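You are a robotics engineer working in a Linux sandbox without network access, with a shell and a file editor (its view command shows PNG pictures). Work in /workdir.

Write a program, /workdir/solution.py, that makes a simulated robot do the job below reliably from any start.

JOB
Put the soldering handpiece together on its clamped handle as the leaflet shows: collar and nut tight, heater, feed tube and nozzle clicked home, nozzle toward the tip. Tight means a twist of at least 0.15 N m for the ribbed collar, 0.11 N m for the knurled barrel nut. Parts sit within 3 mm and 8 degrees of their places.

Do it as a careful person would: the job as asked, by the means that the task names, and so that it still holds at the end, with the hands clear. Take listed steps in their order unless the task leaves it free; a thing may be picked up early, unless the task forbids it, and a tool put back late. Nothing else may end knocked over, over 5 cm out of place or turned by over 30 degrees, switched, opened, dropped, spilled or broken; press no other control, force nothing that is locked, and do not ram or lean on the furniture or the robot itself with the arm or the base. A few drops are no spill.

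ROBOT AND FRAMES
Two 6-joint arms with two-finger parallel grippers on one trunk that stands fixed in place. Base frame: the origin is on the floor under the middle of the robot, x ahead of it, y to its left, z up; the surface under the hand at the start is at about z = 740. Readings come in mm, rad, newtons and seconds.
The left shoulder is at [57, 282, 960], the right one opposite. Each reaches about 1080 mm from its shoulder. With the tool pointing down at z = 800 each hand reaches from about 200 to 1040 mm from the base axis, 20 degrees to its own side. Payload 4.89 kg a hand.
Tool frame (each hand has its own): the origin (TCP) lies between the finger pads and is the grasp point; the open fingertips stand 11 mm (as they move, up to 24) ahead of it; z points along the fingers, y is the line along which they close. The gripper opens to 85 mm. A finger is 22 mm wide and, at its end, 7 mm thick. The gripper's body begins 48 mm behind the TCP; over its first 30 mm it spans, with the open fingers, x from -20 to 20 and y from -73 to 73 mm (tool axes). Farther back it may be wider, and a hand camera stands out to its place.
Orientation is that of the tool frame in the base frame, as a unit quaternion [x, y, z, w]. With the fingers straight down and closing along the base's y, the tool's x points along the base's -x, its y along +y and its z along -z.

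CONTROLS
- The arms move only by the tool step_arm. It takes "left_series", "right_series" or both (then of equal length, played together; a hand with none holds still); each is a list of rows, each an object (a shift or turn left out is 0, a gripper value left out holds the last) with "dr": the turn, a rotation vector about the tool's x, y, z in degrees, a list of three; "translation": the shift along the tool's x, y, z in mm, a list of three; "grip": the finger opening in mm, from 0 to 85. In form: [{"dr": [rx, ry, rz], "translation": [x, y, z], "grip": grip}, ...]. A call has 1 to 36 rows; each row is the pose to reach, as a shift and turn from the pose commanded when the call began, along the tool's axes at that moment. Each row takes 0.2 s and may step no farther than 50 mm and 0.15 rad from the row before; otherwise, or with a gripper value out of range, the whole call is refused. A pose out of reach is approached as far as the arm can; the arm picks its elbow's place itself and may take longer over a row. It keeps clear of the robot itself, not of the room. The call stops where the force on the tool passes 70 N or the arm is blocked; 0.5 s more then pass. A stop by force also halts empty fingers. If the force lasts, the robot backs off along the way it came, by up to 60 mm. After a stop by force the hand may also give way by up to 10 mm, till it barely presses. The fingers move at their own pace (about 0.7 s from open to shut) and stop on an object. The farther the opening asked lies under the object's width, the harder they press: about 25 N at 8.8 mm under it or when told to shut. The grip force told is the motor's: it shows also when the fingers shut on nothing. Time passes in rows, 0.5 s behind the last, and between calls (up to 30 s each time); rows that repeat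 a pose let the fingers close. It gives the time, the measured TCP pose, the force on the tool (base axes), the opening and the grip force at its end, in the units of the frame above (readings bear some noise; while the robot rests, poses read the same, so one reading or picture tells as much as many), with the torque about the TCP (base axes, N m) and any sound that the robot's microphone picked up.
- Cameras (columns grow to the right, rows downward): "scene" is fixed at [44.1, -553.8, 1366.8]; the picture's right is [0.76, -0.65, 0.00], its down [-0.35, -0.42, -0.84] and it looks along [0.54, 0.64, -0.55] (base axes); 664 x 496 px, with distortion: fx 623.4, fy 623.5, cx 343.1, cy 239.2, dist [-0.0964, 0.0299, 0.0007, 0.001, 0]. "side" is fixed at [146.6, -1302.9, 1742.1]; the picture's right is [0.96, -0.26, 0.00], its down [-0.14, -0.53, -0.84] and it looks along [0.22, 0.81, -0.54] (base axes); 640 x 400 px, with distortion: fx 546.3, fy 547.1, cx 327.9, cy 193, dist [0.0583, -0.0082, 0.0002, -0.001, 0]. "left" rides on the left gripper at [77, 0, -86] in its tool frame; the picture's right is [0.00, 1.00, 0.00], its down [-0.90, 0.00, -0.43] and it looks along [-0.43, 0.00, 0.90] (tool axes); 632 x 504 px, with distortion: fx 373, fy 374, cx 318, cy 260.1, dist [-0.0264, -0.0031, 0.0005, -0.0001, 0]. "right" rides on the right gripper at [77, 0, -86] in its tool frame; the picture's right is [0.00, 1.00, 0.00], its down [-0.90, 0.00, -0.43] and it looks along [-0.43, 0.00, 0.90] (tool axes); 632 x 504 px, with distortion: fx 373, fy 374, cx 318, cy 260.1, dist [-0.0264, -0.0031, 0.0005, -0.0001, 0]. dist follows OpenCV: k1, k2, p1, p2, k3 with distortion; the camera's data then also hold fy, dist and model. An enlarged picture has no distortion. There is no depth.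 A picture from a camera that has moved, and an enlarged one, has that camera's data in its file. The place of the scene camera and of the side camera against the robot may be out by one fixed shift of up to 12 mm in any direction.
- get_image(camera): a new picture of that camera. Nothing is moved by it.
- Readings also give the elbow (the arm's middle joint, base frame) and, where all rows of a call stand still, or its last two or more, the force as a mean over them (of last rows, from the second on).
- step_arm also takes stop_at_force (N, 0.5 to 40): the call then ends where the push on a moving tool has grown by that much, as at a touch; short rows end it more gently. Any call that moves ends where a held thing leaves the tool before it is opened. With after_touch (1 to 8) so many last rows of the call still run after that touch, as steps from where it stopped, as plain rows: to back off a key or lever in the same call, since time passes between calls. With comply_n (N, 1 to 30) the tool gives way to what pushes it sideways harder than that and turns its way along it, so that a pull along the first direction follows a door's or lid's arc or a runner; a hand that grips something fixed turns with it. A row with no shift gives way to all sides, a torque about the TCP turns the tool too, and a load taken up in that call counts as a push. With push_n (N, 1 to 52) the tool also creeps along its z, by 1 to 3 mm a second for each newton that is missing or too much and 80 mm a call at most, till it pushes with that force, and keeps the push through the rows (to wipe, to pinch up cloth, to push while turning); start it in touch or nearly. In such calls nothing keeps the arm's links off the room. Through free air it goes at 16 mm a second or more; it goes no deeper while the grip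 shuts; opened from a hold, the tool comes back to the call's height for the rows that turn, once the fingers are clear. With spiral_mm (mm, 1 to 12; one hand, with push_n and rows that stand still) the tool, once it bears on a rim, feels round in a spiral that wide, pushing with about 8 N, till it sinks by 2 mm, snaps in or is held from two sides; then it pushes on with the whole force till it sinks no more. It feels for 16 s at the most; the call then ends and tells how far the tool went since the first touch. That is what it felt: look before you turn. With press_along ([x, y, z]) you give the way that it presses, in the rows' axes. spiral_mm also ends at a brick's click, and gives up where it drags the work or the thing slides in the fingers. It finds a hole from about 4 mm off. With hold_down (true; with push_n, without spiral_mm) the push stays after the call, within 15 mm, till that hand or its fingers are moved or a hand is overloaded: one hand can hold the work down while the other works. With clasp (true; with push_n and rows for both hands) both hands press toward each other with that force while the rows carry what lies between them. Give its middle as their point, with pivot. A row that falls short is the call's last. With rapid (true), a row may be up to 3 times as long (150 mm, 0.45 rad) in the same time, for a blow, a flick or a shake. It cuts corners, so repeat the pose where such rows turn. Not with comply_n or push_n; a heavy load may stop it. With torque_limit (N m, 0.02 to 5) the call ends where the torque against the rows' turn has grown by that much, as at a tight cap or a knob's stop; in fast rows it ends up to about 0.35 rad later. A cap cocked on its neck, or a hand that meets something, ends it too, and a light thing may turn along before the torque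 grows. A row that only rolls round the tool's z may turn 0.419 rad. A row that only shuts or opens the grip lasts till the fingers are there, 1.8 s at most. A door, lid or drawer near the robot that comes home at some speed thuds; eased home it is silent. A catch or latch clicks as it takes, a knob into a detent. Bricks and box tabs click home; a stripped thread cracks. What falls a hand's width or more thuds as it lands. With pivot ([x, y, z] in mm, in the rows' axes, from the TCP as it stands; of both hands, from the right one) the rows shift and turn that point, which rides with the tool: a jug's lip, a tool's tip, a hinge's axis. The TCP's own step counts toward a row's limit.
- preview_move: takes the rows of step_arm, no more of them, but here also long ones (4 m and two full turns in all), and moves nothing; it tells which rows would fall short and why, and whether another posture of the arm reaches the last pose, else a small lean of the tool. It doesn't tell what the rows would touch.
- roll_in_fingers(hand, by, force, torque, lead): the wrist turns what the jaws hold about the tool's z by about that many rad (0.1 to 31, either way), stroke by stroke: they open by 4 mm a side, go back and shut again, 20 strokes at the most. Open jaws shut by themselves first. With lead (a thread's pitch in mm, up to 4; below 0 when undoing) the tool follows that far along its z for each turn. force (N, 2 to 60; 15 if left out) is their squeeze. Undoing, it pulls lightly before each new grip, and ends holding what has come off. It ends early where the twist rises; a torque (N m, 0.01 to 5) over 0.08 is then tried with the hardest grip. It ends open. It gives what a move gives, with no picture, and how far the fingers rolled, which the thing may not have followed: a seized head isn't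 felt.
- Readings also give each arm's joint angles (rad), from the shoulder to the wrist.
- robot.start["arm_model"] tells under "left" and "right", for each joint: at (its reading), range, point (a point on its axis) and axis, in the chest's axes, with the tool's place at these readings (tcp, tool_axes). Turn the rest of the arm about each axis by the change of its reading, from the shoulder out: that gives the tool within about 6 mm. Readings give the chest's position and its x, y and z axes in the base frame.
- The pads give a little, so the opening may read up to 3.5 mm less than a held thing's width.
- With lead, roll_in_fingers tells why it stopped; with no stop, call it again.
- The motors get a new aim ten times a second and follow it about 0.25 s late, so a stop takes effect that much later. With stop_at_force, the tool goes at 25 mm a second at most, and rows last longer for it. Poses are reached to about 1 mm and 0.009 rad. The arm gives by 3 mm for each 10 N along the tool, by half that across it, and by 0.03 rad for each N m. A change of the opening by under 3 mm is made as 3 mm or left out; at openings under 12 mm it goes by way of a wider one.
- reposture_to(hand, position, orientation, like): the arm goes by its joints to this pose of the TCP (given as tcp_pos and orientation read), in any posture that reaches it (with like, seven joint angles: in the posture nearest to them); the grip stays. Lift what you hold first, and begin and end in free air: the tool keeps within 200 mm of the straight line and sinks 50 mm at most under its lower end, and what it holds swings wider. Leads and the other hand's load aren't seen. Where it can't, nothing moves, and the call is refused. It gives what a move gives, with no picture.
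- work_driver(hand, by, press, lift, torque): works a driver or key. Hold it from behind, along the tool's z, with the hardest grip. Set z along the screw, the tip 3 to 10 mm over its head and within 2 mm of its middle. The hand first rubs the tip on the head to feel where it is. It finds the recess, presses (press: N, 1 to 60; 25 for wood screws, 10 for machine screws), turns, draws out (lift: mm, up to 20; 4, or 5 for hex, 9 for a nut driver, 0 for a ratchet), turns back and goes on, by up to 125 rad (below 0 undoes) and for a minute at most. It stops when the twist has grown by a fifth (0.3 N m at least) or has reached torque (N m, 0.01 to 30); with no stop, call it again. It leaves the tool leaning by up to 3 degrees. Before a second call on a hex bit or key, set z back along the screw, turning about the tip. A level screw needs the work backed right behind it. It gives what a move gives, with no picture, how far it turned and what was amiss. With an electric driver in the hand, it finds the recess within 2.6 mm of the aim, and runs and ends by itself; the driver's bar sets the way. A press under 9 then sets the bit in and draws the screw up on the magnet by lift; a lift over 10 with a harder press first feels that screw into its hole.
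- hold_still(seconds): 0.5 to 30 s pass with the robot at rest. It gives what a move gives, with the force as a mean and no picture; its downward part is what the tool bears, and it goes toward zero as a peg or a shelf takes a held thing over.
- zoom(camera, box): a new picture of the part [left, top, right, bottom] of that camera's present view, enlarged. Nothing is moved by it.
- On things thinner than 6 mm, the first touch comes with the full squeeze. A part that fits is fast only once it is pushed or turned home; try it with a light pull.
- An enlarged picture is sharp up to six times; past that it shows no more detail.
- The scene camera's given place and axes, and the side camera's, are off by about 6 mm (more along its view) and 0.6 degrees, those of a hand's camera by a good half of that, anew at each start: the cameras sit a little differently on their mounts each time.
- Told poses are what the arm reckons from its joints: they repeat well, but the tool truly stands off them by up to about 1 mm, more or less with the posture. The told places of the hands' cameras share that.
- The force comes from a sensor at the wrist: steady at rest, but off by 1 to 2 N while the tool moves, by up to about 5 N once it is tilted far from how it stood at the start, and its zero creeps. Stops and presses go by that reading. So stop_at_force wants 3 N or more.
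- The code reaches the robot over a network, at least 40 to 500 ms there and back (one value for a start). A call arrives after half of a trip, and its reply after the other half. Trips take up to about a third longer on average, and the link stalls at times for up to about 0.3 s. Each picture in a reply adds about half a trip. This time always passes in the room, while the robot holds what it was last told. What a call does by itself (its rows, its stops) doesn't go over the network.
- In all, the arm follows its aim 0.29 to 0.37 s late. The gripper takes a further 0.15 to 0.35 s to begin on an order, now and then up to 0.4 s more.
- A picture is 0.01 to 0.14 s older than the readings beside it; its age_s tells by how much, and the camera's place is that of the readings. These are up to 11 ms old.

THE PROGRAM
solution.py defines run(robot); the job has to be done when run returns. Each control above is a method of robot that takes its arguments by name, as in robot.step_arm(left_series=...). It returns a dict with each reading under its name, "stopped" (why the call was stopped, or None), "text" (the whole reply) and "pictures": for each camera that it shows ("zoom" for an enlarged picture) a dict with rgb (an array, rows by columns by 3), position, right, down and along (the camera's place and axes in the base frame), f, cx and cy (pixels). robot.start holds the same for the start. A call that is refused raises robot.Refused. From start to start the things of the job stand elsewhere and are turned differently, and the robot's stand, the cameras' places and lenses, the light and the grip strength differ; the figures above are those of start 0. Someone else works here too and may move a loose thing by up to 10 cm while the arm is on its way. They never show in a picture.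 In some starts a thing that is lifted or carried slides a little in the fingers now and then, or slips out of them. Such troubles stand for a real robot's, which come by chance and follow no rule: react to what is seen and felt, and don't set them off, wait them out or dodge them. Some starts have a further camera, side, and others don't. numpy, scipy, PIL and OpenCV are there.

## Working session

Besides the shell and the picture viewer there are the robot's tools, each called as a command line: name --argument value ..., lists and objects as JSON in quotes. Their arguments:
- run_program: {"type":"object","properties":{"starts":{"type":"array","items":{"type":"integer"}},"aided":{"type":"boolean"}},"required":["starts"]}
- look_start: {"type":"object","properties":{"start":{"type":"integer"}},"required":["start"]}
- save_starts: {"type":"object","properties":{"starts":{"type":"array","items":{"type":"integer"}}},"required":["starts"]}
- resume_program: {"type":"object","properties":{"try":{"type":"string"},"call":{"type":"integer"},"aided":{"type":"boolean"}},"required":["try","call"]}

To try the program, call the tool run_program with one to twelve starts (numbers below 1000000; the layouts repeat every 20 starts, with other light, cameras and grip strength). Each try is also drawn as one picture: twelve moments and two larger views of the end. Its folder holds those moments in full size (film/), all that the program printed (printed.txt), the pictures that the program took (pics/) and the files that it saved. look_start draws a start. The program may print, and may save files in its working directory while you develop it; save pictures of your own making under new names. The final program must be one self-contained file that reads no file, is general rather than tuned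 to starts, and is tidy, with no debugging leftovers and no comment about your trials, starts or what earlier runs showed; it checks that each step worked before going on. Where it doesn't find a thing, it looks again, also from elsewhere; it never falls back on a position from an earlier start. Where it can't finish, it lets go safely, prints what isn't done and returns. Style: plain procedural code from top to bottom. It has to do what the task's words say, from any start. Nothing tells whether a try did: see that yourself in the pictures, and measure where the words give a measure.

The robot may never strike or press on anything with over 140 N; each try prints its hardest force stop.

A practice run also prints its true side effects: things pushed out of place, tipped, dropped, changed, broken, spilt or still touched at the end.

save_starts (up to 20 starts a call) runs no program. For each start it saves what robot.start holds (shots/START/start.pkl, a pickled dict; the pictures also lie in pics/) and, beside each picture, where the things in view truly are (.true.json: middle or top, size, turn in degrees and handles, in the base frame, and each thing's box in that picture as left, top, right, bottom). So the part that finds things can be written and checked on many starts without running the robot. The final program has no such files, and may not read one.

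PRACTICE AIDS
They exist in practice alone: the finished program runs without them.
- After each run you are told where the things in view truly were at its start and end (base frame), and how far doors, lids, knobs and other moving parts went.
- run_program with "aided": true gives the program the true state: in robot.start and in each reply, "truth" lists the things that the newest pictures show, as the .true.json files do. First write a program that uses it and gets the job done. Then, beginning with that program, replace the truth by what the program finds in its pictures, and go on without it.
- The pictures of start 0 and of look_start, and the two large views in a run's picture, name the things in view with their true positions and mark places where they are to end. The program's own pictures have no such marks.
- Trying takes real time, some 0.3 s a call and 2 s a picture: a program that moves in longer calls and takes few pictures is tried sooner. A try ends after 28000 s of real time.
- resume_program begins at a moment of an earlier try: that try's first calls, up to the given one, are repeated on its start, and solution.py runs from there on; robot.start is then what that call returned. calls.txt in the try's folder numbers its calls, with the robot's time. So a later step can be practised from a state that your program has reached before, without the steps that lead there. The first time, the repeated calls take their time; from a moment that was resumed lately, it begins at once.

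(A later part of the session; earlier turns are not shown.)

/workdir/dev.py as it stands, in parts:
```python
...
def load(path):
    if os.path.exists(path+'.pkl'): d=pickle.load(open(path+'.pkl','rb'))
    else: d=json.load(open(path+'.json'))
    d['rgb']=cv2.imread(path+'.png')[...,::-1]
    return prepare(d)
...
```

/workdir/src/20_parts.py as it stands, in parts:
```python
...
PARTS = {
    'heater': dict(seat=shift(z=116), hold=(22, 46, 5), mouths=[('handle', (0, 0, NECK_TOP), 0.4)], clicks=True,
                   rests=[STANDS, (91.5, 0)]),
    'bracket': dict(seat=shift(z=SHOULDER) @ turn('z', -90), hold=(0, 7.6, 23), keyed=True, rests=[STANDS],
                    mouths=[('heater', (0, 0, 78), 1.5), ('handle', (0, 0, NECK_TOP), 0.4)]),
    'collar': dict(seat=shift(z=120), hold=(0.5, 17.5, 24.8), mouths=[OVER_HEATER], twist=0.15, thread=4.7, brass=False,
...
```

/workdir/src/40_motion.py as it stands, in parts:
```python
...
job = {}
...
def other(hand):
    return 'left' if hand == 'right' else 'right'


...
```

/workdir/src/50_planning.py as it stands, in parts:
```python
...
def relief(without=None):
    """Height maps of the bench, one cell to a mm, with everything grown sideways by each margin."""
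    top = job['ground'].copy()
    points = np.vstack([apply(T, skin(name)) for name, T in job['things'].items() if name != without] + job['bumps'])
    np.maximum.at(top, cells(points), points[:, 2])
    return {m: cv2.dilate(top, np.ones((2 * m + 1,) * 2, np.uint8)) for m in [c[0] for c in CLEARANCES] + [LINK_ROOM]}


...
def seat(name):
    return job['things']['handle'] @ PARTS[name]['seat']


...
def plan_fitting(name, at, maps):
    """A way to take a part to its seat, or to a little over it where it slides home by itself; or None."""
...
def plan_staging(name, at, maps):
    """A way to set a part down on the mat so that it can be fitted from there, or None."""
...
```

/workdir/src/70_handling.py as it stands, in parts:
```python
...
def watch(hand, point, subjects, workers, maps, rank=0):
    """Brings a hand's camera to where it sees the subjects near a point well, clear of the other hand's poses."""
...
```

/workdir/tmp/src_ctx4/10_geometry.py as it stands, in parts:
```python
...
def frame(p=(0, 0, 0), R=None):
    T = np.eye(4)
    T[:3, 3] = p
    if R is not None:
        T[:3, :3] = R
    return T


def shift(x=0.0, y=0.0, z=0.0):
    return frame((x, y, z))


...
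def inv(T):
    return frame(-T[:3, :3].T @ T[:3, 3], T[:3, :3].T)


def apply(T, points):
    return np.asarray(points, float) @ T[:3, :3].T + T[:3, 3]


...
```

```bash
cd /workdir && cat > tmp/p3.py <<'EOF'
from tmp.sv import *
import sys, dev
dev.move=lambda *a,**k:None
dev.travel=lambda *a,**k:None
for s in map(int,sys.argv[1:]):
    job.update(pickle.load(open(f'tmp/job{s}.pkl','rb')),bumps=[])
    if len(sys.argv)>1: print(s,job['things']['handle'][:3,3])
    job['loose']=list(PARTS)
    for n in PARTS:
        maps=relief(n); at=job['things'][n]
        w=plan_fitting(n,at,maps)
        if not w:
            w=plan_staging(n,at,maps); w=plan_fitting(n,w['goal'],maps)
        job['things'].pop(n)
        held=inv(w['grasp']); goal=w['goal']; hand=w['hand']
        job['read'][hand+'_gripper_width']=PARTS[n]['hold'][2]
        for onto,mouth,within in PARTS[n]['mouths']:
            spot = apply(job['things'][onto], mouth); over = frame(spot + (0, 0, 4), goal[:3, :3])
            poses = [T @ inv(held) for T in (over, shift(z=14) @ over, goal)]
            print('%-8s'%n,end='')
            try: watch(other(hand), spot, {n: over, onto: job['things'][onto]}, poses, maps, 0)
            except Trouble as t: print(t)
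        job['things'][n]=seat(n); job['loose'].remove(n)
EOF
(./py tmp/p3.py 20 28 > tmp/o1.txt 2>&1 &  ./py tmp/p3.py 32 26 > tmp/o2.txt 2>&1; wait) ; cat tmp/o1.txt tmp/o2.txt | cut -c1-150
```

```text
20 [559.78  30.71 740.42]
heater  watch right ahead 42 theirs -32 azimuth 32 [3.23 2.07 1.17 0.54 0.17 0.05 0.17 0.56 0.83 0.78 1.   1.45 2.13]
bracket watch left ahead -38 theirs -81 azimuth -38 [3.72 2.52 1.75 1.34 1.13 1.2  1.57 2.1  2.85 2.89 2.66]
bracket watch left ahead -38 theirs -81 azimuth -38 [3.95 2.76 1.96 1.57 1.25 1.29 1.67 2.19 2.97 2.99 2.75]
collar  watch right ahead 42 theirs -118 azimuth 12 [1.87 1.14 0.79 0.51 0.52 0.83 1.37 2.26 3.36 2.7  2.31 2.22 2.36]
spacer  watch left ahead -38 theirs 29 azimuth -38 [3.06 3.02 2.77 2.28 1.95 1.99 2.18 2.14 2.38]
tip     watch right ahead 42 theirs -32 azimuth 32 [2.15 1.2  0.66 0.27 0.2  0.28 0.68 0.94 0.89 1.1  1.56 2.24]
barrel  watch right ahead 42 theirs -32 azimuth 32 [2.07 1.17 0.54 0.17 0.05 0.17 0.56 0.83 0.78 1.   1.45 2.13]
nut     watch right ahead 42 theirs -32 azimuth 22 [2.28 1.55 1.06 0.84 0.95 1.34 2.05 2.87 2.15 2.13 2.24 2.76]
nut     watch right ahead 42 theirs -32 azimuth 22 [2.34 1.64 1.1  0.88 1.   1.38 2.09 2.91 2.19 2.17 2.28 2.8 ]
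tube    watch left ahead -40 theirs 59 azimuth -10 [8.93 8.14 6.98 4.09 1.58 0.56 0.61 0.89 0.56 0.51 0.71 1.2  1.94]
nozzle  watch left ahead -40 theirs -76 azimuth -30 [6.84 1.72 1.22 1.16 1.5  2.22 2.65 3.44 3.74]
28 [609.51 129.71 740.14]
heater  watch right ahead 45 theirs -14 azimuth 45 [1.12 0.51 0.13 0.01 0.13 0.51 1.15 1.19 1.39 1.83]
bracket watch left ahead -28 theirs 90 azimuth -37 [1.5  1.42 1.63 2.15 2.34 2.11 1.8 ]
bracket watch left ahead -28 theirs 90 azimuth -37 [1.62 1.54 1.72 2.25 2.43 2.21 1.89 1.93 2.46]
collar  watch left ahead -28 theirs 75 azimuth -37 [0.8  0.72 1.01 1.9  2.89 3.59 4.79]
spacer  watch right ahead 45 theirs -14 azimuth 45 [2.14 2.45 2.01 1.96 2.01 2.46 3.02 3.14 3.27 3.8 ]
tip     watch right ahead 45 theirs -14 azimuth 45 [1.15 0.62 0.24 0.12 0.24 0.62 1.25 1.31 1.49 1.96]
barrel  watch right ahead 45 theirs -14 azimuth 45 [0.01 0.14 0.52 1.17 1.18 1.38 1.93]
nut     watch right ahead 45 theirs -14 azimuth 35 [1.48 0.99 0.78 0.87 1.28 1.84 3.22 2.56 2.57 2.78]
nut     watch right ahead 45 theirs -14 azimuth 35 [1.06 0.82 0.92 1.32 1.87 3.27 2.6  2.61 2.77]
tube    watch left ahead -30 theirs 75 azimuth -40 [2.05 0.69 0.36 0.38 0.68 0.77 0.61 0.73 1.11 1.78]
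nozzle  watch right ahead 44 theirs -104 azimuth 44 [3.91 3.26 2.59 2.23 2.04 2.18 1.89 2.2  2.8  3.49 3.63 3.68 3.94]
32 [559.98  29.28 739.92]
heater  watch right ahead 42 theirs -32 azimuth 32 [2.04 1.16 0.53 0.17 0.05 0.18 0.57 0.81 0.76 0.97 1.43 2.12]
bracket watch left ahead -38 theirs 94 azimuth -28 [1.01 1.1  1.67 2.73 3.16 3.31]
bracket watch left ahead -38 theirs 94 azimuth -28 [1.21 1.13 1.2  1.76 2.82 3.27 3.4 ]
collar  watch right ahead 42 theirs -32 azimuth 32 [0.19 0.2  0.57 0.88 0.82 1.03 1.64 2.19]
spacer  watch right ahead 42 theirs -32 azimuth 72 [2.07 1.99 1.84 1.54 1.42 1.45 1.78 2.39]
tip     watch right ahead 42 theirs -32 azimuth 32 [1.18 0.65 0.27 0.16 0.29 0.68 0.91 0.87 1.08 1.55 2.23]
barrel  watch left ahead -38 theirs 30 azimuth -28 [1.12 0.99 0.96 0.38 0.08 0.04 0.25 0.72]
nut     watch left ahead -38 theirs 30 azimuth -28 [2.33 2.45 3.08 2.09 1.34 0.98 1.02 1.36]
nut     watch left ahead -38 theirs 30 azimuth -28 [2.37 2.49 3.13 2.12 1.37 1.03 1.06 1.44]
tube    watch left ahead -40 theirs 60 azimuth -50 [9.02 8.21 7.03 4.1  1.58 0.52 0.55 0.93 0.61 0.53 0.71 1.17 1.89]
nozzle  watch left ahead -40 theirs -74 azimuth -30 [7.07 1.82 1.48 1.21 1.52 2.2  2.59 3.35 3.82]
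26 [560.1   29.98 739.74]
heater  watch right ahead 42 theirs -31 azimuth 32 [2.1  1.19 0.56 0.17 0.04 0.16 0.54 0.85 0.79 0.99 1.44 2.11]
bracket watch right ahead 42 theirs -108 azimuth -8 [3.9  2.33]
bracket watch right ahead 42 theirs -108 azimuth 22 [4.02 2.41 1.58 1.17 1.03]
collar  watch right ahead 42 theirs -31 azimuth 42 [0.21 0.19 0.55 0.91 0.84 1.05 1.65 2.18]
spacer  watch right ahead 42 theirs -31 azimuth 32 [2.28 2.51 2.07 1.99 2.05 2.49 2.74 2.74 2.88 3.39 4.  ]
tip     watch right ahead 42 theirs -31 azimuth 32 [1.22 0.67 0.28 0.2  0.27 0.65 0.96 0.9  1.1  1.55 2.21]
barrel  watch right ahead 42 theirs -31 azimuth 32 [1.19 0.56 0.17 0.04 0.16 0.54 0.85 0.79 0.99 1.44 2.11]
nut     watch left ahead -38 theirs 28 azimuth -28 [2.4  2.56 2.87 1.63 1.2  0.82 0.93 1.26 1.88]
nut     watch left ahead -38 theirs 28 azimuth -28 [2.43 2.6  2.92 1.67 1.23 0.87 0.97 1.34 1.97]
tube    watch left ahead -40 theirs 58 azimuth -10 [8.9  8.12 6.97 4.08 1.58 0.57 0.63 0.86 0.55 0.51 0.71 1.21 1.97]
nozzle  watch left ahead -40 theirs -63 azimuth -30 [6.11 8.36 5.4  3.55 3.14 2.25 1.8  1.38 1.45 2.03 2.24 2.81 3.66]
```

run_program --starts '[53,54,55,56,57,58,59,61,62,63,68,72]'

```text
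start 53: the program ran to its end; ended at 1186 s after 483 calls; force stops 0; side effects: none; picture: runs/018_start53/film.png
truly, at the start (base frame, mm): feed bracket middle [689.0, 36.0, 744.0], turned 124.0 degrees; brass spacer middle [411.0, -28.0, 747.0], turned 52.0 degrees; soldering tip middle [550.0, 240.0, 776.0], turned 90.0 degrees; steel barrel middle [513.0, -67.0, 765.0], turned -5.0 degrees; ceramic heater middle [610.0, 240.0, 787.0], turned -90.0 degrees; ribbed collar middle [684.0, -20.0, 753.0], turned 78.0 degrees; knurled barrel nut middle [550.0, -155.0, 747.0], turned 63.0 degrees; feed tube middle [625.0, -100.0, 780.0], turned -90.0 degrees; bent nozzle middle [616.0, -160.0, 772.0], turned 0.0 degrees; orange-banded potentiometer middle [529.0, -313.0, 761.0], turned -90.0 degrees; orange-sleeved lead middle [637.0, -313.0, 760.0]; blue-banded potentiometer middle [529.0, -359.0, 761.0], turned -90.0 degrees; blue-sleeved lead middle [637.0, -359.0, 760.0]; purple-banded potentiometer middle [529.0, -405.0, 761.0], turned -90.0 degrees; purple-sleeved lead middle [637.0, -405.0, 760.0]; three-way plug middle [740.0, -317.0, 745.0], turned -90.0 degrees
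truly, at the end (base frame, mm): feed bracket middle [560.0, 18.0, 856.0], turned -89.0 degrees; brass spacer middle [560.0, 30.0, 899.0], turned 22.0 degrees; soldering tip middle [560.0, 30.0, 935.0], turned 61.0 degrees; steel barrel middle [560.0, 30.0, 917.0], turned -37.0 degrees; ceramic heater middle [560.0, 30.0, 895.0], turned -120.0 degrees; ribbed collar middle [560.0, 30.0, 876.0], turned 117.0 degrees; knurled barrel nut middle [560.0, 30.0, 892.0], turned 95.0 degrees; feed tube middle [561.0, 2.0, 884.0], turned -45.0 degrees; bent nozzle middle [560.0, 10.0, 932.0], turned -88.0 degrees; orange-banded potentiometer middle [529.0, -313.0, 761.0], turned -90.0 degrees; blue-banded potentiometer middle [529.0, -359.0, 761.0], turned -90.0 degrees; purple-banded potentiometer middle [529.0, -405.0, 761.0], turned -90.0 degrees; red-banded potentiometer middle [529.0, -451.0, 761.0], turned -90.0 degrees; green-banded potentiometer middle [529.0, -497.0, 761.0], turned -90.0 degrees; orange-sleeved lead middle [637.0, -313.0, 760.0]; blue-sleeved lead middle [637.0, -359.0, 760.0]
#386 Setback: the nozzle and its place are not seen clearly.
#483 The handpiece is assembled.

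start 54: the program ran to its end; ended at 1135 s after 473 calls; force stops 0; side effects: none; picture: runs/018_start54/film.png
truly, at the start (base frame, mm): feed bracket middle [667.0, -32.0, 744.0], turned 36.0 degrees; brass spacer middle [455.0, 329.0, 747.0], turned -78.0 degrees; soldering tip middle [550.0, 240.0, 776.0], turned 90.0 degrees; steel barrel middle [719.0, 315.0, 765.0], turned -45.0 degrees; ceramic heater middle [610.0, 240.0, 787.0], turned -90.0 degrees; ribbed collar middle [329.0, -25.0, 753.0], turned 131.0 degrees; knurled barrel nut middle [489.0, -51.0, 747.0], turned 86.0 degrees; feed tube middle [625.0, -100.0, 780.0], turned -90.0 degrees; bent nozzle middle [616.0, -160.0, 772.0], turned 0.0 degrees; orange-banded potentiometer middle [529.0, -313.0, 761.0], turned -90.0 degrees; orange-sleeved lead middle [637.0, -313.0, 760.0]; blue-banded potentiometer middle [529.0, -359.0, 761.0], turned -90.0 degrees; blue-sleeved lead middle [637.0, -359.0, 760.0]; leaflet middle [810.0, 27.0, 873.0], turned -90.0 degrees; purple-banded potentiometer middle [529.0, -405.0, 761.0], turned -90.0 degrees; purple-sleeved lead middle [637.0, -405.0, 760.0]
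truly, at the end (base frame, mm): feed bracket middle [561.0, 19.0, 856.0], turned -90.0 degrees; brass spacer middle [560.0, 30.0, 899.0], turned -106.0 degrees; soldering tip middle [560.0, 30.0, 935.0], turned 61.0 degrees; steel barrel middle [560.0, 30.0, 917.0], turned -75.0 degrees; ceramic heater middle [560.0, 30.0, 895.0], turned -120.0 degrees; ribbed collar middle [560.0, 30.0, 876.0], turned 44.0 degrees; knurled barrel nut middle [560.0, 30.0, 892.0], turned 57.0 degrees; feed tube middle [561.0, 2.0, 884.0], turned -44.0 degrees; bent nozzle middle [560.0, 11.0, 932.0], turned -88.0 degrees; orange-banded potentiometer middle [529.0, -313.0, 761.0], turned -90.0 degrees; blue-banded potentiometer middle [529.0, -359.0, 761.0], turned -90.0 degrees; purple-banded potentiometer middle [529.0, -405.0, 761.0], turned -90.0 degrees; red-banded potentiometer middle [529.0, -451.0, 761.0], turned -90.0 degrees; green-banded potentiometer middle [529.0, -497.0, 761.0], turned -90.0 degrees; orange-sleeved lead middle [637.0, -313.0, 760.0]; blue-sleeved lead middle [637.0, -359.0, 760.0]
#130 Setback: there is no room to look from the side.
#133 Setback: there is no room to look from the side.
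#136 Setback: there is no room to look from the side.
#297 Setback: the tip and its place are not seen clearly.
#473 The handpiece is assembled.

start 55: the program ran to its end; ended at 1045 s after 394 calls; force stops 0; side effects: none; picture: runs/018_start55/film.png
truly, at the start (base frame, mm): feed bracket middle [331.0, 65.0, 744.0], turned -78.0 degrees; brass spacer middle [503.0, -146.0, 747.0], turned 137.0 degrees; soldering tip middle [550.0, 240.0, 776.0], turned 90.0 degrees; steel barrel middle [636.0, -43.0, 765.0], turned 159.0 degrees; ceramic heater middle [610.0, 240.0, 787.0], turned -90.0 degrees; ribbed collar middle [705.0, -222.0, 753.0], turned -74.0 degrees; knurled barrel nut middle [385.0, -142.0, 747.0], turned 102.0 degrees; feed tube middle [625.0, -100.0, 780.0], turned -90.0 degrees; bent nozzle middle [616.0, -160.0, 772.0], turned 0.0 degrees; orange-sleeved lead middle [637.0, -313.0, 760.0]; orange-banded potentiometer middle [529.0, -313.0, 761.0], turned -90.0 degrees; blue-sleeved lead middle [637.0, -359.0, 760.0]; blue-banded potentiometer middle [529.0, -359.0, 761.0], turned -90.0 degrees; purple-sleeved lead middle [637.0, -405.0, 760.0]; purple-banded potentiometer middle [529.0, -405.0, 761.0], turned -90.0 degrees; three-way plug middle [740.0, -317.0, 745.0], turned -90.0 degrees
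truly, at the end (base frame, mm): feed bracket middle [561.0, 18.0, 856.0], turned -90.0 degrees; brass spacer middle [560.0, 30.0, 899.0], turned 165.0 degrees; soldering tip middle [560.0, 30.0, 935.0], turned 60.0 degrees; steel barrel middle [560.0, 30.0, 917.0], turned 160.0 degrees; ceramic heater middle [560.0, 30.0, 895.0], turned -120.0 degrees; ribbed collar middle [560.0, 30.0, 876.0], turned 178.0 degrees; knurled barrel nut middle [560.0, 30.0, 892.0], turned 74.0 degrees; feed tube middle [561.0, 2.0, 884.0], turned -45.0 degrees; bent nozzle middle [561.0, 10.0, 932.0], turned -91.0 degrees; orange-banded potentiometer middle [529.0, -313.0, 761.0], turned -90.0 degrees; blue-banded potentiometer middle [529.0, -359.0, 761.0], turned -90.0 degrees; purple-banded potentiometer middle [529.0, -405.0, 761.0], turned -90.0 degrees; red-banded potentiometer middle [529.0, -451.0, 761.0], turned -90.0 degrees; green-banded potentiometer middle [529.0, -497.0, 761.0], turned -90.0 degrees; orange-sleeved lead middle [637.0, -313.0, 760.0]; blue-sleeved lead middle [637.0, -359.0, 760.0]
#394 The handpiece is assembled.

start 56: the program ran to its end; ended at 945 s after 428 calls; force stops 0; side effects: none; picture: runs/018_start56/film.png
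truly, at the start (base frame, mm): feed bracket middle [640.0, 76.0, 744.0], turned -112.0 degrees; brass spacer middle [431.0, 160.0, 747.0], turned 86.0 degrees; soldering tip middle [550.0, 290.0, 776.0], turned 90.0 degrees; steel barrel middle [554.0, 229.0, 773.0], turned -51.0 degrees; ceramic heater middle [610.0, 290.0, 787.0], turned -90.0 degrees; ribbed collar middle [436.0, -74.0, 753.0], turned 90.0 degrees; knurled barrel nut middle [417.0, 27.0, 747.0], turned -128.0 degrees; feed tube middle [625.0, -50.0, 780.0], turned -90.0 degrees; bent nozzle middle [616.0, -110.0, 772.0], turned 0.0 degrees; orange-banded potentiometer middle [529.0, -263.0, 761.0], turned -90.0 degrees; orange-sleeved lead middle [637.0, -263.0, 760.0]; leaflet middle [841.0, -9.0, 873.0], turned -98.0 degrees; blue-banded potentiometer middle [529.0, -309.0, 761.0], turned -90.0 degrees; blue-sleeved lead middle [637.0, -309.0, 760.0]; purple-banded potentiometer middle [529.0, -355.0, 761.0], turned -90.0 degrees
truly, at the end (base frame, mm): feed bracket middle [561.0, 69.0, 856.0], turned -89.0 degrees; brass spacer middle [560.0, 80.0, 899.0], turned 71.0 degrees; soldering tip middle [560.0, 80.0, 935.0], turned 76.0 degrees; steel barrel middle [560.0, 80.0, 917.0], turned -65.0 degrees; ceramic heater middle [560.0, 80.0, 895.0], turned -105.0 degrees; ribbed collar middle [560.0, 80.0, 876.0], turned -175.0 degrees; knurled barrel nut middle [560.0, 80.0, 892.0], turned -142.0 degrees; feed tube middle [561.0, 52.0, 884.0], turned -29.0 degrees; bent nozzle middle [561.0, 61.0, 932.0], turned -90.0 degrees; blue-banded potentiometer middle [529.0, -309.0, 761.0], turned -90.0 degrees; purple-banded potentiometer middle [529.0, -355.0, 761.0], turned -90.0 degrees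; orange-banded potentiometer middle [529.0, -263.0, 761.0], turned -90.0 degrees; red-banded potentiometer middle [529.0, -401.0, 761.0], turned -90.0 degrees; green-banded potentiometer middle [529.0, -447.0, 761.0], turned -90.0 degrees; blue-sleeved lead middle [637.0, -309.0, 760.0]; purple-sleeved lead middle [637.0, -355.0, 760.0]
#361 Setback: the left arm does not reach its aim.
#428 The handpiece is assembled.

start 57: the program ran to its end; ended at 865 s after 467 calls; force stops 0; side effects: none; picture: runs/018_start57/film.png
truly, at the start (base frame, mm): feed bracket middle [644.0, 23.0, 744.0], turned 61.0 degrees; brass spacer middle [439.0, 85.0, 747.0], turned 147.0 degrees; soldering tip middle [550.0, 240.0, 776.0], turned 90.0 degrees; steel barrel middle [657.0, -32.0, 765.0], turned -170.0 degrees; ceramic heater middle [610.0, 240.0, 787.0], turned -90.0 degrees; ribbed collar middle [416.0, -132.0, 753.0], turned 130.0 degrees; knurled barrel nut middle [360.0, -80.0, 747.0], turned 53.0 degrees; feed tube middle [625.0, -100.0, 780.0], turned -90.0 degrees; bent nozzle middle [616.0, -160.0, 772.0], turned 0.0 degrees; tub of rivets middle [871.0, 409.0, 769.0], turned -77.0 degrees; orange-banded potentiometer middle [529.0, -313.0, 761.0], turned -90.0 degrees; orange-sleeved lead middle [637.0, -313.0, 760.0]; tub of springs middle [875.0, 477.0, 769.0], turned -90.0 degrees; blue-banded potentiometer middle [529.0, -359.0, 761.0], turned -90.0 degrees; blue-sleeved lead middle [637.0, -359.0, 760.0]; leaflet middle [874.0, -3.0, 873.0], turned -89.0 degrees
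truly, at the end (base frame, mm): feed bracket middle [560.0, 18.0, 856.0], turned -90.0 degrees; brass spacer middle [560.0, 30.0, 899.0], turned 116.0 degrees; soldering tip middle [553.0, 110.0, 768.0], turned 82.0 degrees; steel barrel middle [657.0, -32.0, 765.0], turned -170.0 degrees; ceramic heater middle [560.0, 30.0, 895.0], turned -120.0 degrees; ribbed collar middle [560.0, 30.0, 876.0], turned 174.0 degrees; knurled barrel nut middle [360.0, -80.0, 747.0], turned 53.0 degrees; feed tube middle [625.0, -100.0, 780.0], turned -90.0 degrees; bent nozzle middle [616.0, -160.0, 772.0], turned 0.0 degrees; orange-banded potentiometer middle [529.0, -313.0, 761.0], turned -90.0 degrees; blue-banded potentiometer middle [529.0, -359.0, 761.0], turned -90.0 degrees; purple-banded potentiometer middle [529.0, -405.0, 761.0], turned -90.0 degrees; red-banded potentiometer middle [529.0, -451.0, 761.0], turned -90.0 degrees; green-banded potentiometer middle [529.0, -497.0, 761.0], turned -90.0 degrees; orange-sleeved lead middle [637.0, -313.0, 760.0]; blue-sleeved lead middle [637.0, -359.0, 760.0]
#216 Setback: the tip slipped out of the fingers.
#275 Setback: there is no room to take the tip.
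#334 Setback: there is no room to take the tip.
#396 Setback: the tip is no longer where it was.
#455 Setback: there is no room to take the tip.
#461 Giving up: the tip could not be fitted.
#467 Not done: tip, barrel, nut, tube, nozzle.

start 58: the program ran to its end; ended at 1519 s after 768 calls; force stops 0; side effects: none; picture: runs/018_start58/film.png
truly, at the start (base frame, mm): feed bracket middle [761.0, 29.0, 744.0], turned -118.0 degrees; brass spacer middle [572.0, 279.0, 747.0], turned -132.0 degrees; soldering tip middle [650.0, 290.0, 776.0], turned 90.0 degrees; steel barrel middle [779.0, 169.0, 765.0], turned -43.0 degrees; ceramic heater middle [710.0, 290.0, 787.0], turned -90.0 degrees; ribbed collar middle [761.0, -166.0, 753.0], turned -4.0 degrees; knurled barrel nut middle [666.0, -71.0, 747.0], turned 42.0 degrees; feed tube middle [725.0, -50.0, 780.0], turned -90.0 degrees; bent nozzle middle [716.0, -110.0, 772.0], turned 0.0 degrees; orange-banded potentiometer middle [629.0, -263.0, 761.0], turned -90.0 degrees; orange-sleeved lead middle [737.0, -263.0, 760.0]; blue-banded potentiometer middle [629.0, -309.0, 761.0], turned -90.0 degrees; blue-sleeved lead middle [737.0, -309.0, 760.0]; purple-banded potentiometer middle [629.0, -355.0, 761.0], turned -90.0 degrees; purple-sleeved lead middle [737.0, -355.0, 760.0]; red-banded potentiometer middle [629.0, -401.0, 761.0], turned -90.0 degrees
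truly, at the end (base frame, mm): feed bracket middle [661.0, 68.0, 856.0], turned -90.0 degrees; brass spacer middle [660.0, 80.0, 899.0], turned -147.0 degrees; soldering tip middle [660.0, 80.0, 935.0], turned 67.0 degrees; steel barrel middle [660.0, 80.0, 917.0], turned -58.0 degrees; ceramic heater middle [660.0, 80.0, 895.0], turned -105.0 degrees; ribbed collar middle [660.0, 80.0, 876.0], turned 133.0 degrees; knurled barrel nut middle [660.0, 80.0, 892.0], turned 74.0 degrees; feed tube middle [661.0, 51.0, 884.0], turned -30.0 degrees; bent nozzle middle [661.0, 60.0, 932.0], turned -91.0 degrees; blue-banded potentiometer middle [629.0, -309.0, 761.0], turned -90.0 degrees; purple-banded potentiometer middle [629.0, -355.0, 761.0], turned -90.0 degrees; orange-banded potentiometer middle [629.0, -263.0, 761.0], turned -90.0 degrees; red-banded potentiometer middle [629.0, -401.0, 761.0], turned -90.0 degrees; green-banded potentiometer middle [629.0, -447.0, 761.0], turned -90.0 degrees
#112 Setback: the bracket slipped out of the fingers.
#225 Setback: the collar slipped out of the fingers.
#768 The handpiece is assembled.

start 59: the program ran to its end; ended at 752 s after 577 calls; force stops 0; side effects: none; picture: runs/018_start59/film.png
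truly, at the start (base frame, mm): feed bracket middle [746.0, 80.0, 744.0], turned -64.0 degrees; brass spacer middle [775.0, -87.0, 747.0], turned -75.0 degrees; soldering tip middle [650.0, 240.0, 776.0], turned 90.0 degrees; steel barrel middle [787.0, 251.0, 765.0], turned -116.0 degrees; ceramic heater middle [710.0, 240.0, 787.0], turned -90.0 degrees; ribbed collar middle [590.0, 105.0, 753.0], turned 166.0 degrees; knurled barrel nut middle [559.0, 44.0, 747.0], turned 55.0 degrees; feed tube middle [725.0, -100.0, 780.0], turned -90.0 degrees; bent nozzle middle [716.0, -160.0, 772.0], turned 0.0 degrees; orange-banded potentiometer middle [629.0, -313.0, 761.0], turned -90.0 degrees; blue-banded potentiometer middle [629.0, -359.0, 761.0], turned -90.0 degrees
truly, at the end (base frame, mm): feed bracket middle [662.0, 19.0, 861.0], turned -81.0 degrees; brass spacer middle [775.0, -87.0, 747.0], turned -75.0 degrees; soldering tip middle [650.0, 240.0, 776.0], turned 90.0 degrees; steel barrel middle [787.0, 251.0, 765.0], turned -116.0 degrees; ceramic heater middle [660.0, 30.0, 895.0], turned -105.0 degrees; ribbed collar middle [590.0, 105.0, 753.0], turned 166.0 degrees; knurled barrel nut middle [559.0, 44.0, 747.0], turned 55.0 degrees; feed tube middle [725.0, -100.0, 780.0], turned -90.0 degrees; bent nozzle middle [716.0, -160.0, 772.0], turned 0.0 degrees; orange-banded potentiometer middle [629.0, -313.0, 761.0], turned -90.0 degrees; blue-banded potentiometer middle [629.0, -359.0, 761.0], turned -90.0 degrees; purple-banded potentiometer middle [629.0, -405.0, 761.0], turned -90.0 degrees; red-banded potentiometer middle [629.0, -451.0, 761.0], turned -90.0 degrees; green-banded potentiometer middle [629.0, -497.0, 761.0], turned -90.0 degrees
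#253 Setback: the bracket is not to be seen.
#358 Setback: the bracket is not to be seen.
#460 Setback: the bracket is not to be seen.
#565 Setback: the bracket is not to be seen.
#571 Giving up: the bracket could not be fitted.
#577 Not done: bracket, collar, spacer, tip, barrel, nut, tube, nozzle.

start 61: the program ran to its end; ended at 1074 s after 447 calls; force stops 0; side effects: none; picture: runs/018_start61/film.png
truly, at the start (base frame, mm): feed bracket middle [747.0, -110.0, 744.0], turned -152.0 degrees; brass spacer middle [460.0, 154.0, 747.0], turned -122.0 degrees; soldering tip middle [600.0, 240.0, 776.0], turned 90.0 degrees; steel barrel middle [475.0, 44.0, 765.0], turned 39.0 degrees; ceramic heater middle [660.0, 240.0, 787.0], turned -90.0 degrees; ribbed collar middle [534.0, -39.0, 753.0], turned -59.0 degrees; knurled barrel nut middle [701.0, 15.0, 747.0], turned 151.0 degrees; feed tube middle [675.0, -100.0, 780.0], turned -90.0 degrees; bent nozzle middle [666.0, -160.0, 772.0], turned 0.0 degrees; orange-banded potentiometer middle [579.0, -313.0, 761.0], turned -90.0 degrees; blue-banded potentiometer middle [579.0, -359.0, 761.0], turned -90.0 degrees; orange-sleeved lead middle [687.0, -313.0, 760.0]; blue-sleeved lead middle [687.0, -359.0, 760.0]; purple-banded potentiometer middle [579.0, -405.0, 761.0], turned -90.0 degrees
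truly, at the end (base frame, mm): feed bracket middle [610.0, 19.0, 856.0], turned -89.0 degrees; brass spacer middle [610.0, 30.0, 899.0], turned -153.0 degrees; soldering tip middle [610.0, 30.0, 935.0], turned 66.0 degrees; steel barrel middle [610.0, 30.0, 917.0], turned 10.0 degrees; ceramic heater middle [610.0, 30.0, 895.0], turned -120.0 degrees; ribbed collar middle [610.0, 30.0, 876.0], turned -88.0 degrees; knurled barrel nut middle [610.0, 30.0, 892.0], turned 109.0 degrees; feed tube middle [610.0, 2.0, 884.0], turned -44.0 degrees; bent nozzle middle [610.0, 11.0, 934.0], turned -89.0 degrees; orange-banded potentiometer middle [579.0, -313.0, 761.0], turned -90.0 degrees; blue-banded potentiometer middle [579.0, -359.0, 761.0], turned -90.0 degrees; purple-banded potentiometer middle [579.0, -405.0, 761.0], turned -90.0 degrees; red-banded potentiometer middle [579.0, -451.0, 761.0], turned -90.0 degrees; green-banded potentiometer middle [579.0, -497.0, 761.0], turned -90.0 degrees; orange-sleeved lead middle [687.0, -313.0, 760.0]; blue-sleeved lead middle [687.0, -359.0, 760.0]
#112 Setback: the bracket is no longer where it was.
#447 The handpiece is assembled.

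start 62: the program ran to its end; ended at 993 s after 484 calls; force stops 0; side effects: none; picture: runs/018_start62/film.png
truly, at the start (base frame, mm): feed bracket middle [616.0, -229.0, 744.0], turned -106.0 degrees; brass spacer middle [487.0, 228.0, 747.0], turned 61.0 degrees; soldering tip middle [550.0, 240.0, 776.0], turned 90.0 degrees; steel barrel middle [692.0, 67.0, 765.0], turned 170.0 degrees; ceramic heater middle [610.0, 240.0, 787.0], turned -90.0 degrees; ribbed collar middle [405.0, 78.0, 753.0], turned 90.0 degrees; knurled barrel nut middle [474.0, -168.0, 747.0], turned 134.0 degrees; feed tube middle [625.0, -100.0, 780.0], turned -90.0 degrees; bent nozzle middle [616.0, -160.0, 772.0], turned 0.0 degrees; orange-sleeved lead middle [637.0, -313.0, 760.0]; orange-banded potentiometer middle [529.0, -313.0, 761.0], turned -90.0 degrees; blue-sleeved lead middle [637.0, -359.0, 760.0]; blue-banded potentiometer middle [529.0, -359.0, 761.0], turned -90.0 degrees; purple-sleeved lead middle [637.0, -405.0, 760.0]; purple-banded potentiometer middle [529.0, -405.0, 761.0], turned -90.0 degrees; three-way plug middle [740.0, -317.0, 745.0], turned -90.0 degrees
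truly, at the end (base frame, mm): feed bracket middle [560.0, 18.0, 856.0], turned -89.0 degrees; brass spacer middle [560.0, 30.0, 899.0], turned 36.0 degrees; soldering tip middle [560.0, 30.0, 935.0], turned 60.0 degrees; steel barrel middle [560.0, 30.0, 917.0], turned 139.0 degrees; ceramic heater middle [560.0, 30.0, 895.0], turned -120.0 degrees; ribbed collar middle [560.0, 30.0, 876.0], turned 121.0 degrees; knurled barrel nut middle [560.0, 30.0, 892.0], turned 112.0 degrees; feed tube middle [560.0, 1.0, 884.0], turned -45.0 degrees; bent nozzle middle [560.0, 10.0, 934.0], turned -90.0 degrees; orange-banded potentiometer middle [529.0, -313.0, 761.0], turned -90.0 degrees; blue-banded potentiometer middle [529.0, -359.0, 761.0], turned -90.0 degrees; purple-banded potentiometer middle [529.0, -405.0, 761.0], turned -90.0 degrees; red-banded potentiometer middle [529.0, -451.0, 761.0], turned -90.0 degrees; green-banded potentiometer middle [529.0, -497.0, 761.0], turned -90.0 degrees; orange-sleeved lead middle [637.0, -313.0, 760.0]; blue-sleeved lead middle [637.0, -359.0, 760.0]
#146 Setback: the left arm does not reach its aim.
#261 Setback: the barrel slipped out of the fingers.
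#484 The handpiece is assembled.

start 63: the program ran to its end; ended at 958 s after 421 calls; force stops 0; side effects: none; picture: runs/018_start63/film.png
truly, at the start (base frame, mm): feed bracket middle [464.0, 181.0, 744.0], turned -109.0 degrees; brass spacer middle [542.0, 9.0, 747.0], turned 95.0 degrees; soldering tip middle [550.0, 340.0, 776.0], turned 90.0 degrees; steel barrel middle [517.0, 241.0, 765.0], turned 24.0 degrees; ceramic heater middle [610.0, 340.0, 787.0], turned -90.0 degrees; ribbed collar middle [678.0, -94.0, 753.0], turned 4.0 degrees; knurled barrel nut middle [686.0, -1.0, 747.0], turned -172.0 degrees; feed tube middle [625.0, 0.0, 780.0], turned -90.0 degrees; bent nozzle middle [616.0, -60.0, 772.0], turned 0.0 degrees; orange-banded potentiometer middle [529.0, -213.0, 761.0], turned -90.0 degrees; blue-banded potentiometer middle [529.0, -259.0, 761.0], turned -90.0 degrees; orange-sleeved lead middle [637.0, -213.0, 760.0]; purple-banded potentiometer middle [529.0, -305.0, 761.0], turned -90.0 degrees
truly, at the end (base frame, mm): feed bracket middle [560.0, 118.0, 856.0], turned -90.0 degrees; brass spacer middle [560.0, 130.0, 899.0], turned 86.0 degrees; soldering tip middle [560.0, 130.0, 935.0], turned 78.0 degrees; steel barrel middle [560.0, 130.0, 917.0], turned 11.0 degrees; ceramic heater middle [560.0, 130.0, 895.0], turned -105.0 degrees; ribbed collar middle [560.0, 130.0, 876.0], turned -170.0 degrees; knurled barrel nut middle [560.0, 130.0, 892.0], turned -141.0 degrees; feed tube middle [560.0, 102.0, 884.0], turned -45.0 degrees; bent nozzle middle [561.0, 110.0, 932.0], turned -91.0 degrees; red-banded potentiometer middle [529.0, -351.0, 761.0], turned -90.0 degrees; purple-banded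 potentiometer middle [529.0, -305.0, 761.0], turned -90.0 degrees; green-banded potentiometer middle [529.0, -397.0, 761.0], turned -90.0 degrees; blue-banded potentiometer middle [529.0, -259.0, 761.0], turned -90.0 degrees; orange-banded potentiometer middle [529.0, -213.0, 761.0], turned -90.0 degrees; red-sleeved lead middle [637.0, -350.0, 760.0]; purple-sleeved lead middle [637.0, -305.0, 760.0]
#421 The handpiece is assembled.

start 68: the program ran to its end; ended at 1307 s after 706 calls; force stops 0; side effects: none; picture: runs/018_start68/film.png
truly, at the start (base frame, mm): feed bracket middle [546.0, -38.0, 744.0], turned 129.0 degrees; brass spacer middle [570.0, -99.0, 747.0], turned 131.0 degrees; soldering tip middle [600.0, 340.0, 776.0], turned 90.0 degrees; steel barrel middle [638.0, 215.0, 751.0], turned -4.0 degrees; ceramic heater middle [660.0, 340.0, 787.0], turned -90.0 degrees; ribbed collar middle [710.0, 84.0, 753.0], turned -63.0 degrees; knurled barrel nut middle [443.0, 154.0, 747.0], turned -144.0 degrees; feed tube middle [675.0, 0.0, 780.0], turned -90.0 degrees; bent nozzle middle [666.0, -60.0, 772.0], turned 0.0 degrees; orange-banded potentiometer middle [579.0, -213.0, 761.0], turned -90.0 degrees; blue-banded potentiometer middle [579.0, -259.0, 761.0], turned -90.0 degrees; orange-sleeved lead middle [687.0, -213.0, 760.0]; purple-banded potentiometer middle [579.0, -305.0, 761.0], turned -90.0 degrees; blue-sleeved lead middle [687.0, -259.0, 760.0]; red-banded potentiometer middle [579.0, -351.0, 761.0], turned -90.0 degrees; purple-sleeved lead middle [687.0, -305.0, 760.0]
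truly, at the end (base frame, mm): feed bracket middle [611.0, 118.0, 856.0], turned -89.0 degrees; brass spacer middle [610.0, 130.0, 899.0], turned 117.0 degrees; soldering tip middle [610.0, 130.0, 935.0], turned 76.0 degrees; steel barrel middle [610.0, 130.0, 917.0], turned -121.0 degrees; ceramic heater middle [610.0, 130.0, 895.0], turned -105.0 degrees; ribbed collar middle [610.0, 130.0, 876.0], turned -121.0 degrees; knurled barrel nut middle [610.0, 130.0, 892.0], turned -158.0 degrees; feed tube middle [611.0, 102.0, 884.0], turned -46.0 degrees; bent nozzle middle [611.0, 110.0, 932.0], turned -90.0 degrees; red-banded potentiometer middle [579.0, -351.0, 761.0], turned -90.0 degrees; purple-banded potentiometer middle [579.0, -305.0, 761.0], turned -90.0 degrees; green-banded potentiometer middle [579.0, -397.0, 761.0], turned -90.0 degrees; blue-banded potentiometer middle [579.0, -259.0, 761.0], turned -90.0 degrees; orange-banded potentiometer middle [579.0, -213.0, 761.0], turned -90.0 degrees; red-sleeved lead middle [687.0, -350.0, 760.0]; purple-sleeved lead middle [687.0, -305.0, 760.0]
#112 Setback: the bracket is no longer where it was.
#210 Setback: the collar lies a little elsewhere than planned.
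#330 Setback: the barrel is no longer where it was.
#394 Setback: the barrel lies a little elsewhere than planned.
#403 Setback: the barrel is no longer where it was.
#706 The handpiece is assembled.

start 72: the program ran to its end; ended at 1443 s after 649 calls; force stops 0; side effects: none; picture: runs/018_start72/film.png
truly, at the start (base frame, mm): feed bracket middle [709.0, -113.0, 744.0], turned 87.0 degrees; brass spacer middle [595.0, 19.0, 755.0], turned -17.0 degrees; soldering tip middle [550.0, 240.0, 776.0], turned 90.0 degrees; steel barrel middle [707.0, -8.0, 765.0], turned 145.0 degrees; ceramic heater middle [610.0, 240.0, 787.0], turned -90.0 degrees; ribbed collar middle [497.0, 51.0, 753.0], turned 81.0 degrees; knurled barrel nut middle [515.0, -41.0, 747.0], turned 95.0 degrees; feed tube middle [625.0, -100.0, 780.0], turned -90.0 degrees; bent nozzle middle [616.0, -160.0, 772.0], turned 0.0 degrees; orange-banded potentiometer middle [529.0, -313.0, 761.0], turned -90.0 degrees; blue-banded potentiometer middle [529.0, -359.0, 761.0], turned -90.0 degrees; orange-sleeved lead middle [637.0, -313.0, 760.0]; blue-sleeved lead middle [637.0, -359.0, 760.0]; purple-banded potentiometer middle [529.0, -405.0, 761.0], turned -90.0 degrees; purple-sleeved lead middle [637.0, -405.0, 760.0]; tub of rivets middle [871.0, 409.0, 769.0], turned -77.0 degrees
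truly, at the end (base frame, mm): feed bracket middle [560.0, 19.0, 856.0], turned -89.0 degrees; brass spacer middle [560.0, 30.0, 899.0], turned 137.0 degrees; soldering tip middle [560.0, 30.0, 935.0], turned 62.0 degrees; steel barrel middle [560.0, 30.0, 917.0], turned 162.0 degrees; ceramic heater middle [560.0, 30.0, 895.0], turned -120.0 degrees; ribbed collar middle [560.0, 30.0, 876.0], turned 120.0 degrees; knurled barrel nut middle [560.0, 30.0, 892.0], turned 84.0 degrees; feed tube middle [561.0, 2.0, 884.0], turned -45.0 degrees; bent nozzle middle [561.0, 11.0, 932.0], turned -92.0 degrees; orange-banded potentiometer middle [529.0, -313.0, 761.0], turned -90.0 degrees; blue-banded potentiometer middle [529.0, -359.0, 761.0], turned -90.0 degrees; purple-banded potentiometer middle [529.0, -405.0, 761.0], turned -90.0 degrees; red-banded potentiometer middle [529.0, -451.0, 761.0], turned -90.0 degrees; green-banded potentiometer middle [529.0, -497.0, 761.0], turned -90.0 degrees; orange-sleeved lead middle [637.0, -313.0, 760.0]; blue-sleeved lead middle [637.0, -359.0, 760.0]
#360 Setback: the nut caught on its way down.
#473 Setback: the nozzle does not enter.
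#614 Setback: the nozzle does not enter.
#649 The handpiece is assembled.
```

```bash
cd /workdir && cat lg.sh && for s in 61 62; do echo == $s; grep -n "way nozzle" -A40 runs/018_start$s/log.txt | cut -c1-260; done
```

```text
#!/bin/bash
# lg.sh RUNDIR FROMCALL TOCALL [width]
awk -v a=$2 -v b=$3 '{ if (match($0,/^ *#[0-9]+/)) {n=substr($0,RSTART,RLENGTH); gsub(/[^0-9]/,"",n); c=n+0} ; if (c>=a && c<=b) print }' /workdir/runs/$1/log.txt | grep -v -E '^       [a-z]+ \[' | sed 's/: the force on the tool changed.*//; s/_series//; s/step_arm //; s/stop_at_force/F/' | cut -c1-${4:-170}
== 61
272:way nozzle fit right 1.1 slant 0 0 [ 3.   0.  29.9] 24 21 over 0 spin 0
273-confirm nozzle 0.69 [ 0.91  0.86 -0.26]
274-   #413 t=1010 step_arm {'right_series': 8, 'stop_at_force': 5} [677.5, -158.5, 801.8] F [0.1, -0.3, 1.0] w 23.9 | 
275-   #414 t=1012 step_arm {'right_series': 7, 'stop_at_force': 5} [677.6, -158.5, 776.8] F [0.4, -0.2, 0.3] w 23.9 | 
276-watch left ahead -37 theirs -76 azimuth -27 [1.71 1.37 1.29 2.05 2.38 2.81 3.63 3.78]
277-gauge nozzle wide [0.73 0.84 0.78 0.73] slid [-0.44  0.35 -0.6 ] [0.3  0.01 0.04] [0.73 0.55 0.46] [-1.11 -0.32  0.3 ]
278-align nozzle off [-0.55  0.14 14.22] tilts [ 0.52  0.05 -0.01]
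279-gauge nozzle  [0.73 0.9  0.73 0.7 ] slid [-0.01 -0.15 -0.1 ] [ 0.37 -0.01 -0.5 ] [0.72 0.6  0.43] [-1.48 -0.13  0.51]
280-align nozzle off [ 0.27  0.09 -0.01] tilts [ 0.21 -0.16  0.49]
281-   #425 t=1038 step_arm {'right_series': 15, 'stop_at_force': 7} [611.0, -0.6, 941.5] F [1.1, 0.0, 0.1] w 9.9 | stopped in row 12 (right hand): the force on the tool changed by as much as was asked; the commanded pose now lies on the row's line, as far alo
282-enter nozzle True depth 2.6
283-gauge nozzle  [0.79 0.87 0.75 0.71] slid [ 0.03 -0.09 -0.01] [ 0.24  0.06 -0.34] [0.7 0.5 0.4] [-1.34 -0.06  0.52]
284-align nozzle off [0.1  0.02 0.62] tilts [ 0.45 -0.16  0.83]
285-   #429 t=1044 step_arm {'right_series': 15, 'stop_at_force': 9} [611.2, -0.6, 940.5] F [0.5, 0.6, 1.4] w 9.9 | stopped in row 14 (right hand): the force on the tool changed by as much as was asked; the commanded pose now lies on the row's line, as far alo
286-enter nozzle True depth 3.6
287-gauge nozzle  [0.76 0.88 0.71 0.7 ] slid [ 0.02 -0.05  0.02] [ 0.14  0.05 -0.27] [0.78 0.61 0.49] [-1.5  -0.17  0.43]
288-align nozzle off [ 0.03  0.02 -0.11] tilts [ 0.62 -0.17  1.13]
289-   #433 t=1051 step_arm {'right_series': 14, 'stop_at_force': 11} [611.0, -0.7, 937.3] F [0.8, 1.0, -5.4] w 9.9 | heard: snap stopped in row 14 (right hand): the force on the tool changed by as much as was asked; the commanded pose now lies on the row's li
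290-enter nozzle True depth 6.9
291-   #434 t=1052 step_arm {'right_series': 3, 'stop_at_force': 4} [611.1, -0.7, 937.7] F [0.3, 0.4, -0.5] w 9.9 | stopped in row 3 (right hand): the force on the tool changed by as much as was asked; the commanded pose now lies on the row's line, as far alon
292-sunk nozzle 1.6
293-watch left ahead -37 theirs -75 azimuth -17 [4.52 6.25 4.06 2.78 1.71 0.93 0.42 0.16 0.14 0.38 0.87 1.63 1.89]
294-examine nozzle 0.73 [ 0.57 -0.8  -0.56] [ 0.42 -0.06  2.37  0.34 -0.02 -0.54] over 2.4
295-== snap carried_nozzle call 441 t 1061.2 cpu 141
296-== snap done_nozzle call 441 t 1061.2 cpu 141
297-The handpiece is assembled.
== 62
280:way nozzle fit right 0.9 slant 0 0 [ 3.   0.  29.9] 24 21 over 0 spin 0
281-confirm nozzle 0.72 [-0.07 -0.35  0.1 ]
282-   #450 t=937 step_arm {'right_series': 8, 'stop_at_force': 5} [627.4, -158.6, 801.4] F [-0.7, 0.7, -0.1] w 24.0 | 
283-   #451 t=939 step_arm {'right_series': 7, 'stop_at_force': 5} [627.3, -158.6, 776.8] F [0.1, 1.6, -0.2] w 24.0 | 
284-watch left ahead -40 theirs -75 azimuth -29 [6.73 2.38 1.81 1.34 1.26 1.52 2.27 2.73 3.5  3.95]
285-gauge nozzle wide [0.72 0.81 0.68 0.66] slid [-0.62 -0.61 -0.76] [0.02 0.2  1.17] [-0.11 -1.19  0.6 ] [-0.1   1.57 -0.51]
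286-align nozzle off [ 0.41 -0.25 14.11] tilts [ 0.2  -0.35 -0.76]
287-gauge nozzle  [0.76 0.75 0.68 0.74] slid [-0.01 -0.07 -0.09] [ 0.23  0.02 -0.43] [-0.37 -1.16  0.63] [-0.18  1.76 -0.4 ]
288-align nozzle off [-0.05  0.11  0.05] tilts [ 0.41 -0.33  0.17]
289-   #462 t=962 step_arm {'right_series': 15, 'stop_at_force': 7} [560.2, -0.9, 941.4] F [-0.2, 0.6, -0.9] w 10.0 | stopped in row 12 (right hand): the force on the tool changed by as much as was asked; the commanded pose now lies on the row's line, as far a
290-enter nozzle True depth 2.8
291-gauge nozzle  [0.71 0.72 0.64 0.73] slid [ 0.08 -0.04 -0.08] [ 0.14  0.04 -0.24] [-0.38 -1.17  0.66] [-0.13  1.73 -0.43]
292-align nozzle off [-0.03 -0.03  0.6 ] tilts [ 0.56 -0.32  0.41]
293-   #466 t=967 step_arm {'right_series': 15, 'stop_at_force': 9} [560.1, -1.0, 940.4] F [-0.4, 1.0, 0.1] w 10.0 | stopped in row 15 (right hand): the force on the tool changed by as much as was asked; the commanded pose now lies on the row's line, as far al
294-enter nozzle True depth 3.7
295-gauge nozzle  [0.75 0.76 0.63 0.74] slid [ 0.05 -0.02 -0.07] [ 0.06  0.02 -0.16] [-0.44 -1.11  0.71] [ 0.01  1.65 -0.52]
296-align nozzle off [-0.1  -0.05  0.52] tilts [ 0.63 -0.32  0.57]
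297-   #470 t=973 step_arm {'right_series': 15, 'stop_at_force': 11} [560.1, -0.8, 937.7] F [0.3, 1.1, -5.5] w 10.0 | heard: snap stopped in row 15 (right hand): the force on the tool changed by as much as was asked; the commanded pose now lies on the row's li
298-enter nozzle True depth 6.4
299-   #471 t=974 step_arm {'right_series': 3, 'stop_at_force': 4} [560.2, -0.8, 937.9] F [0.1, 0.8, -1.8] w 10.0 | stopped in row 3 (right hand): the force on the tool changed by as much as was asked; the commanded pose now lies on the row's line, as far alon
300-sunk nozzle 2.1
301-watch left ahead -40 theirs -73 azimuth -19 [3.97 6.01 4.07 3.26 2.06 1.19 0.59 0.26 0.17 0.34 0.77 1.46 2.08]
302-examine nozzle 0.70 [ 0.76  0.59 -0.9 ] [-0.56  0.29  2.15  0.18  0.    3.56] over 2.1
303-== snap carried_nozzle call 478 t 981.8 cpu 133
304-== snap done_nozzle call 478 t 981.8 cpu 133
305-The handpiece is assembled.
```

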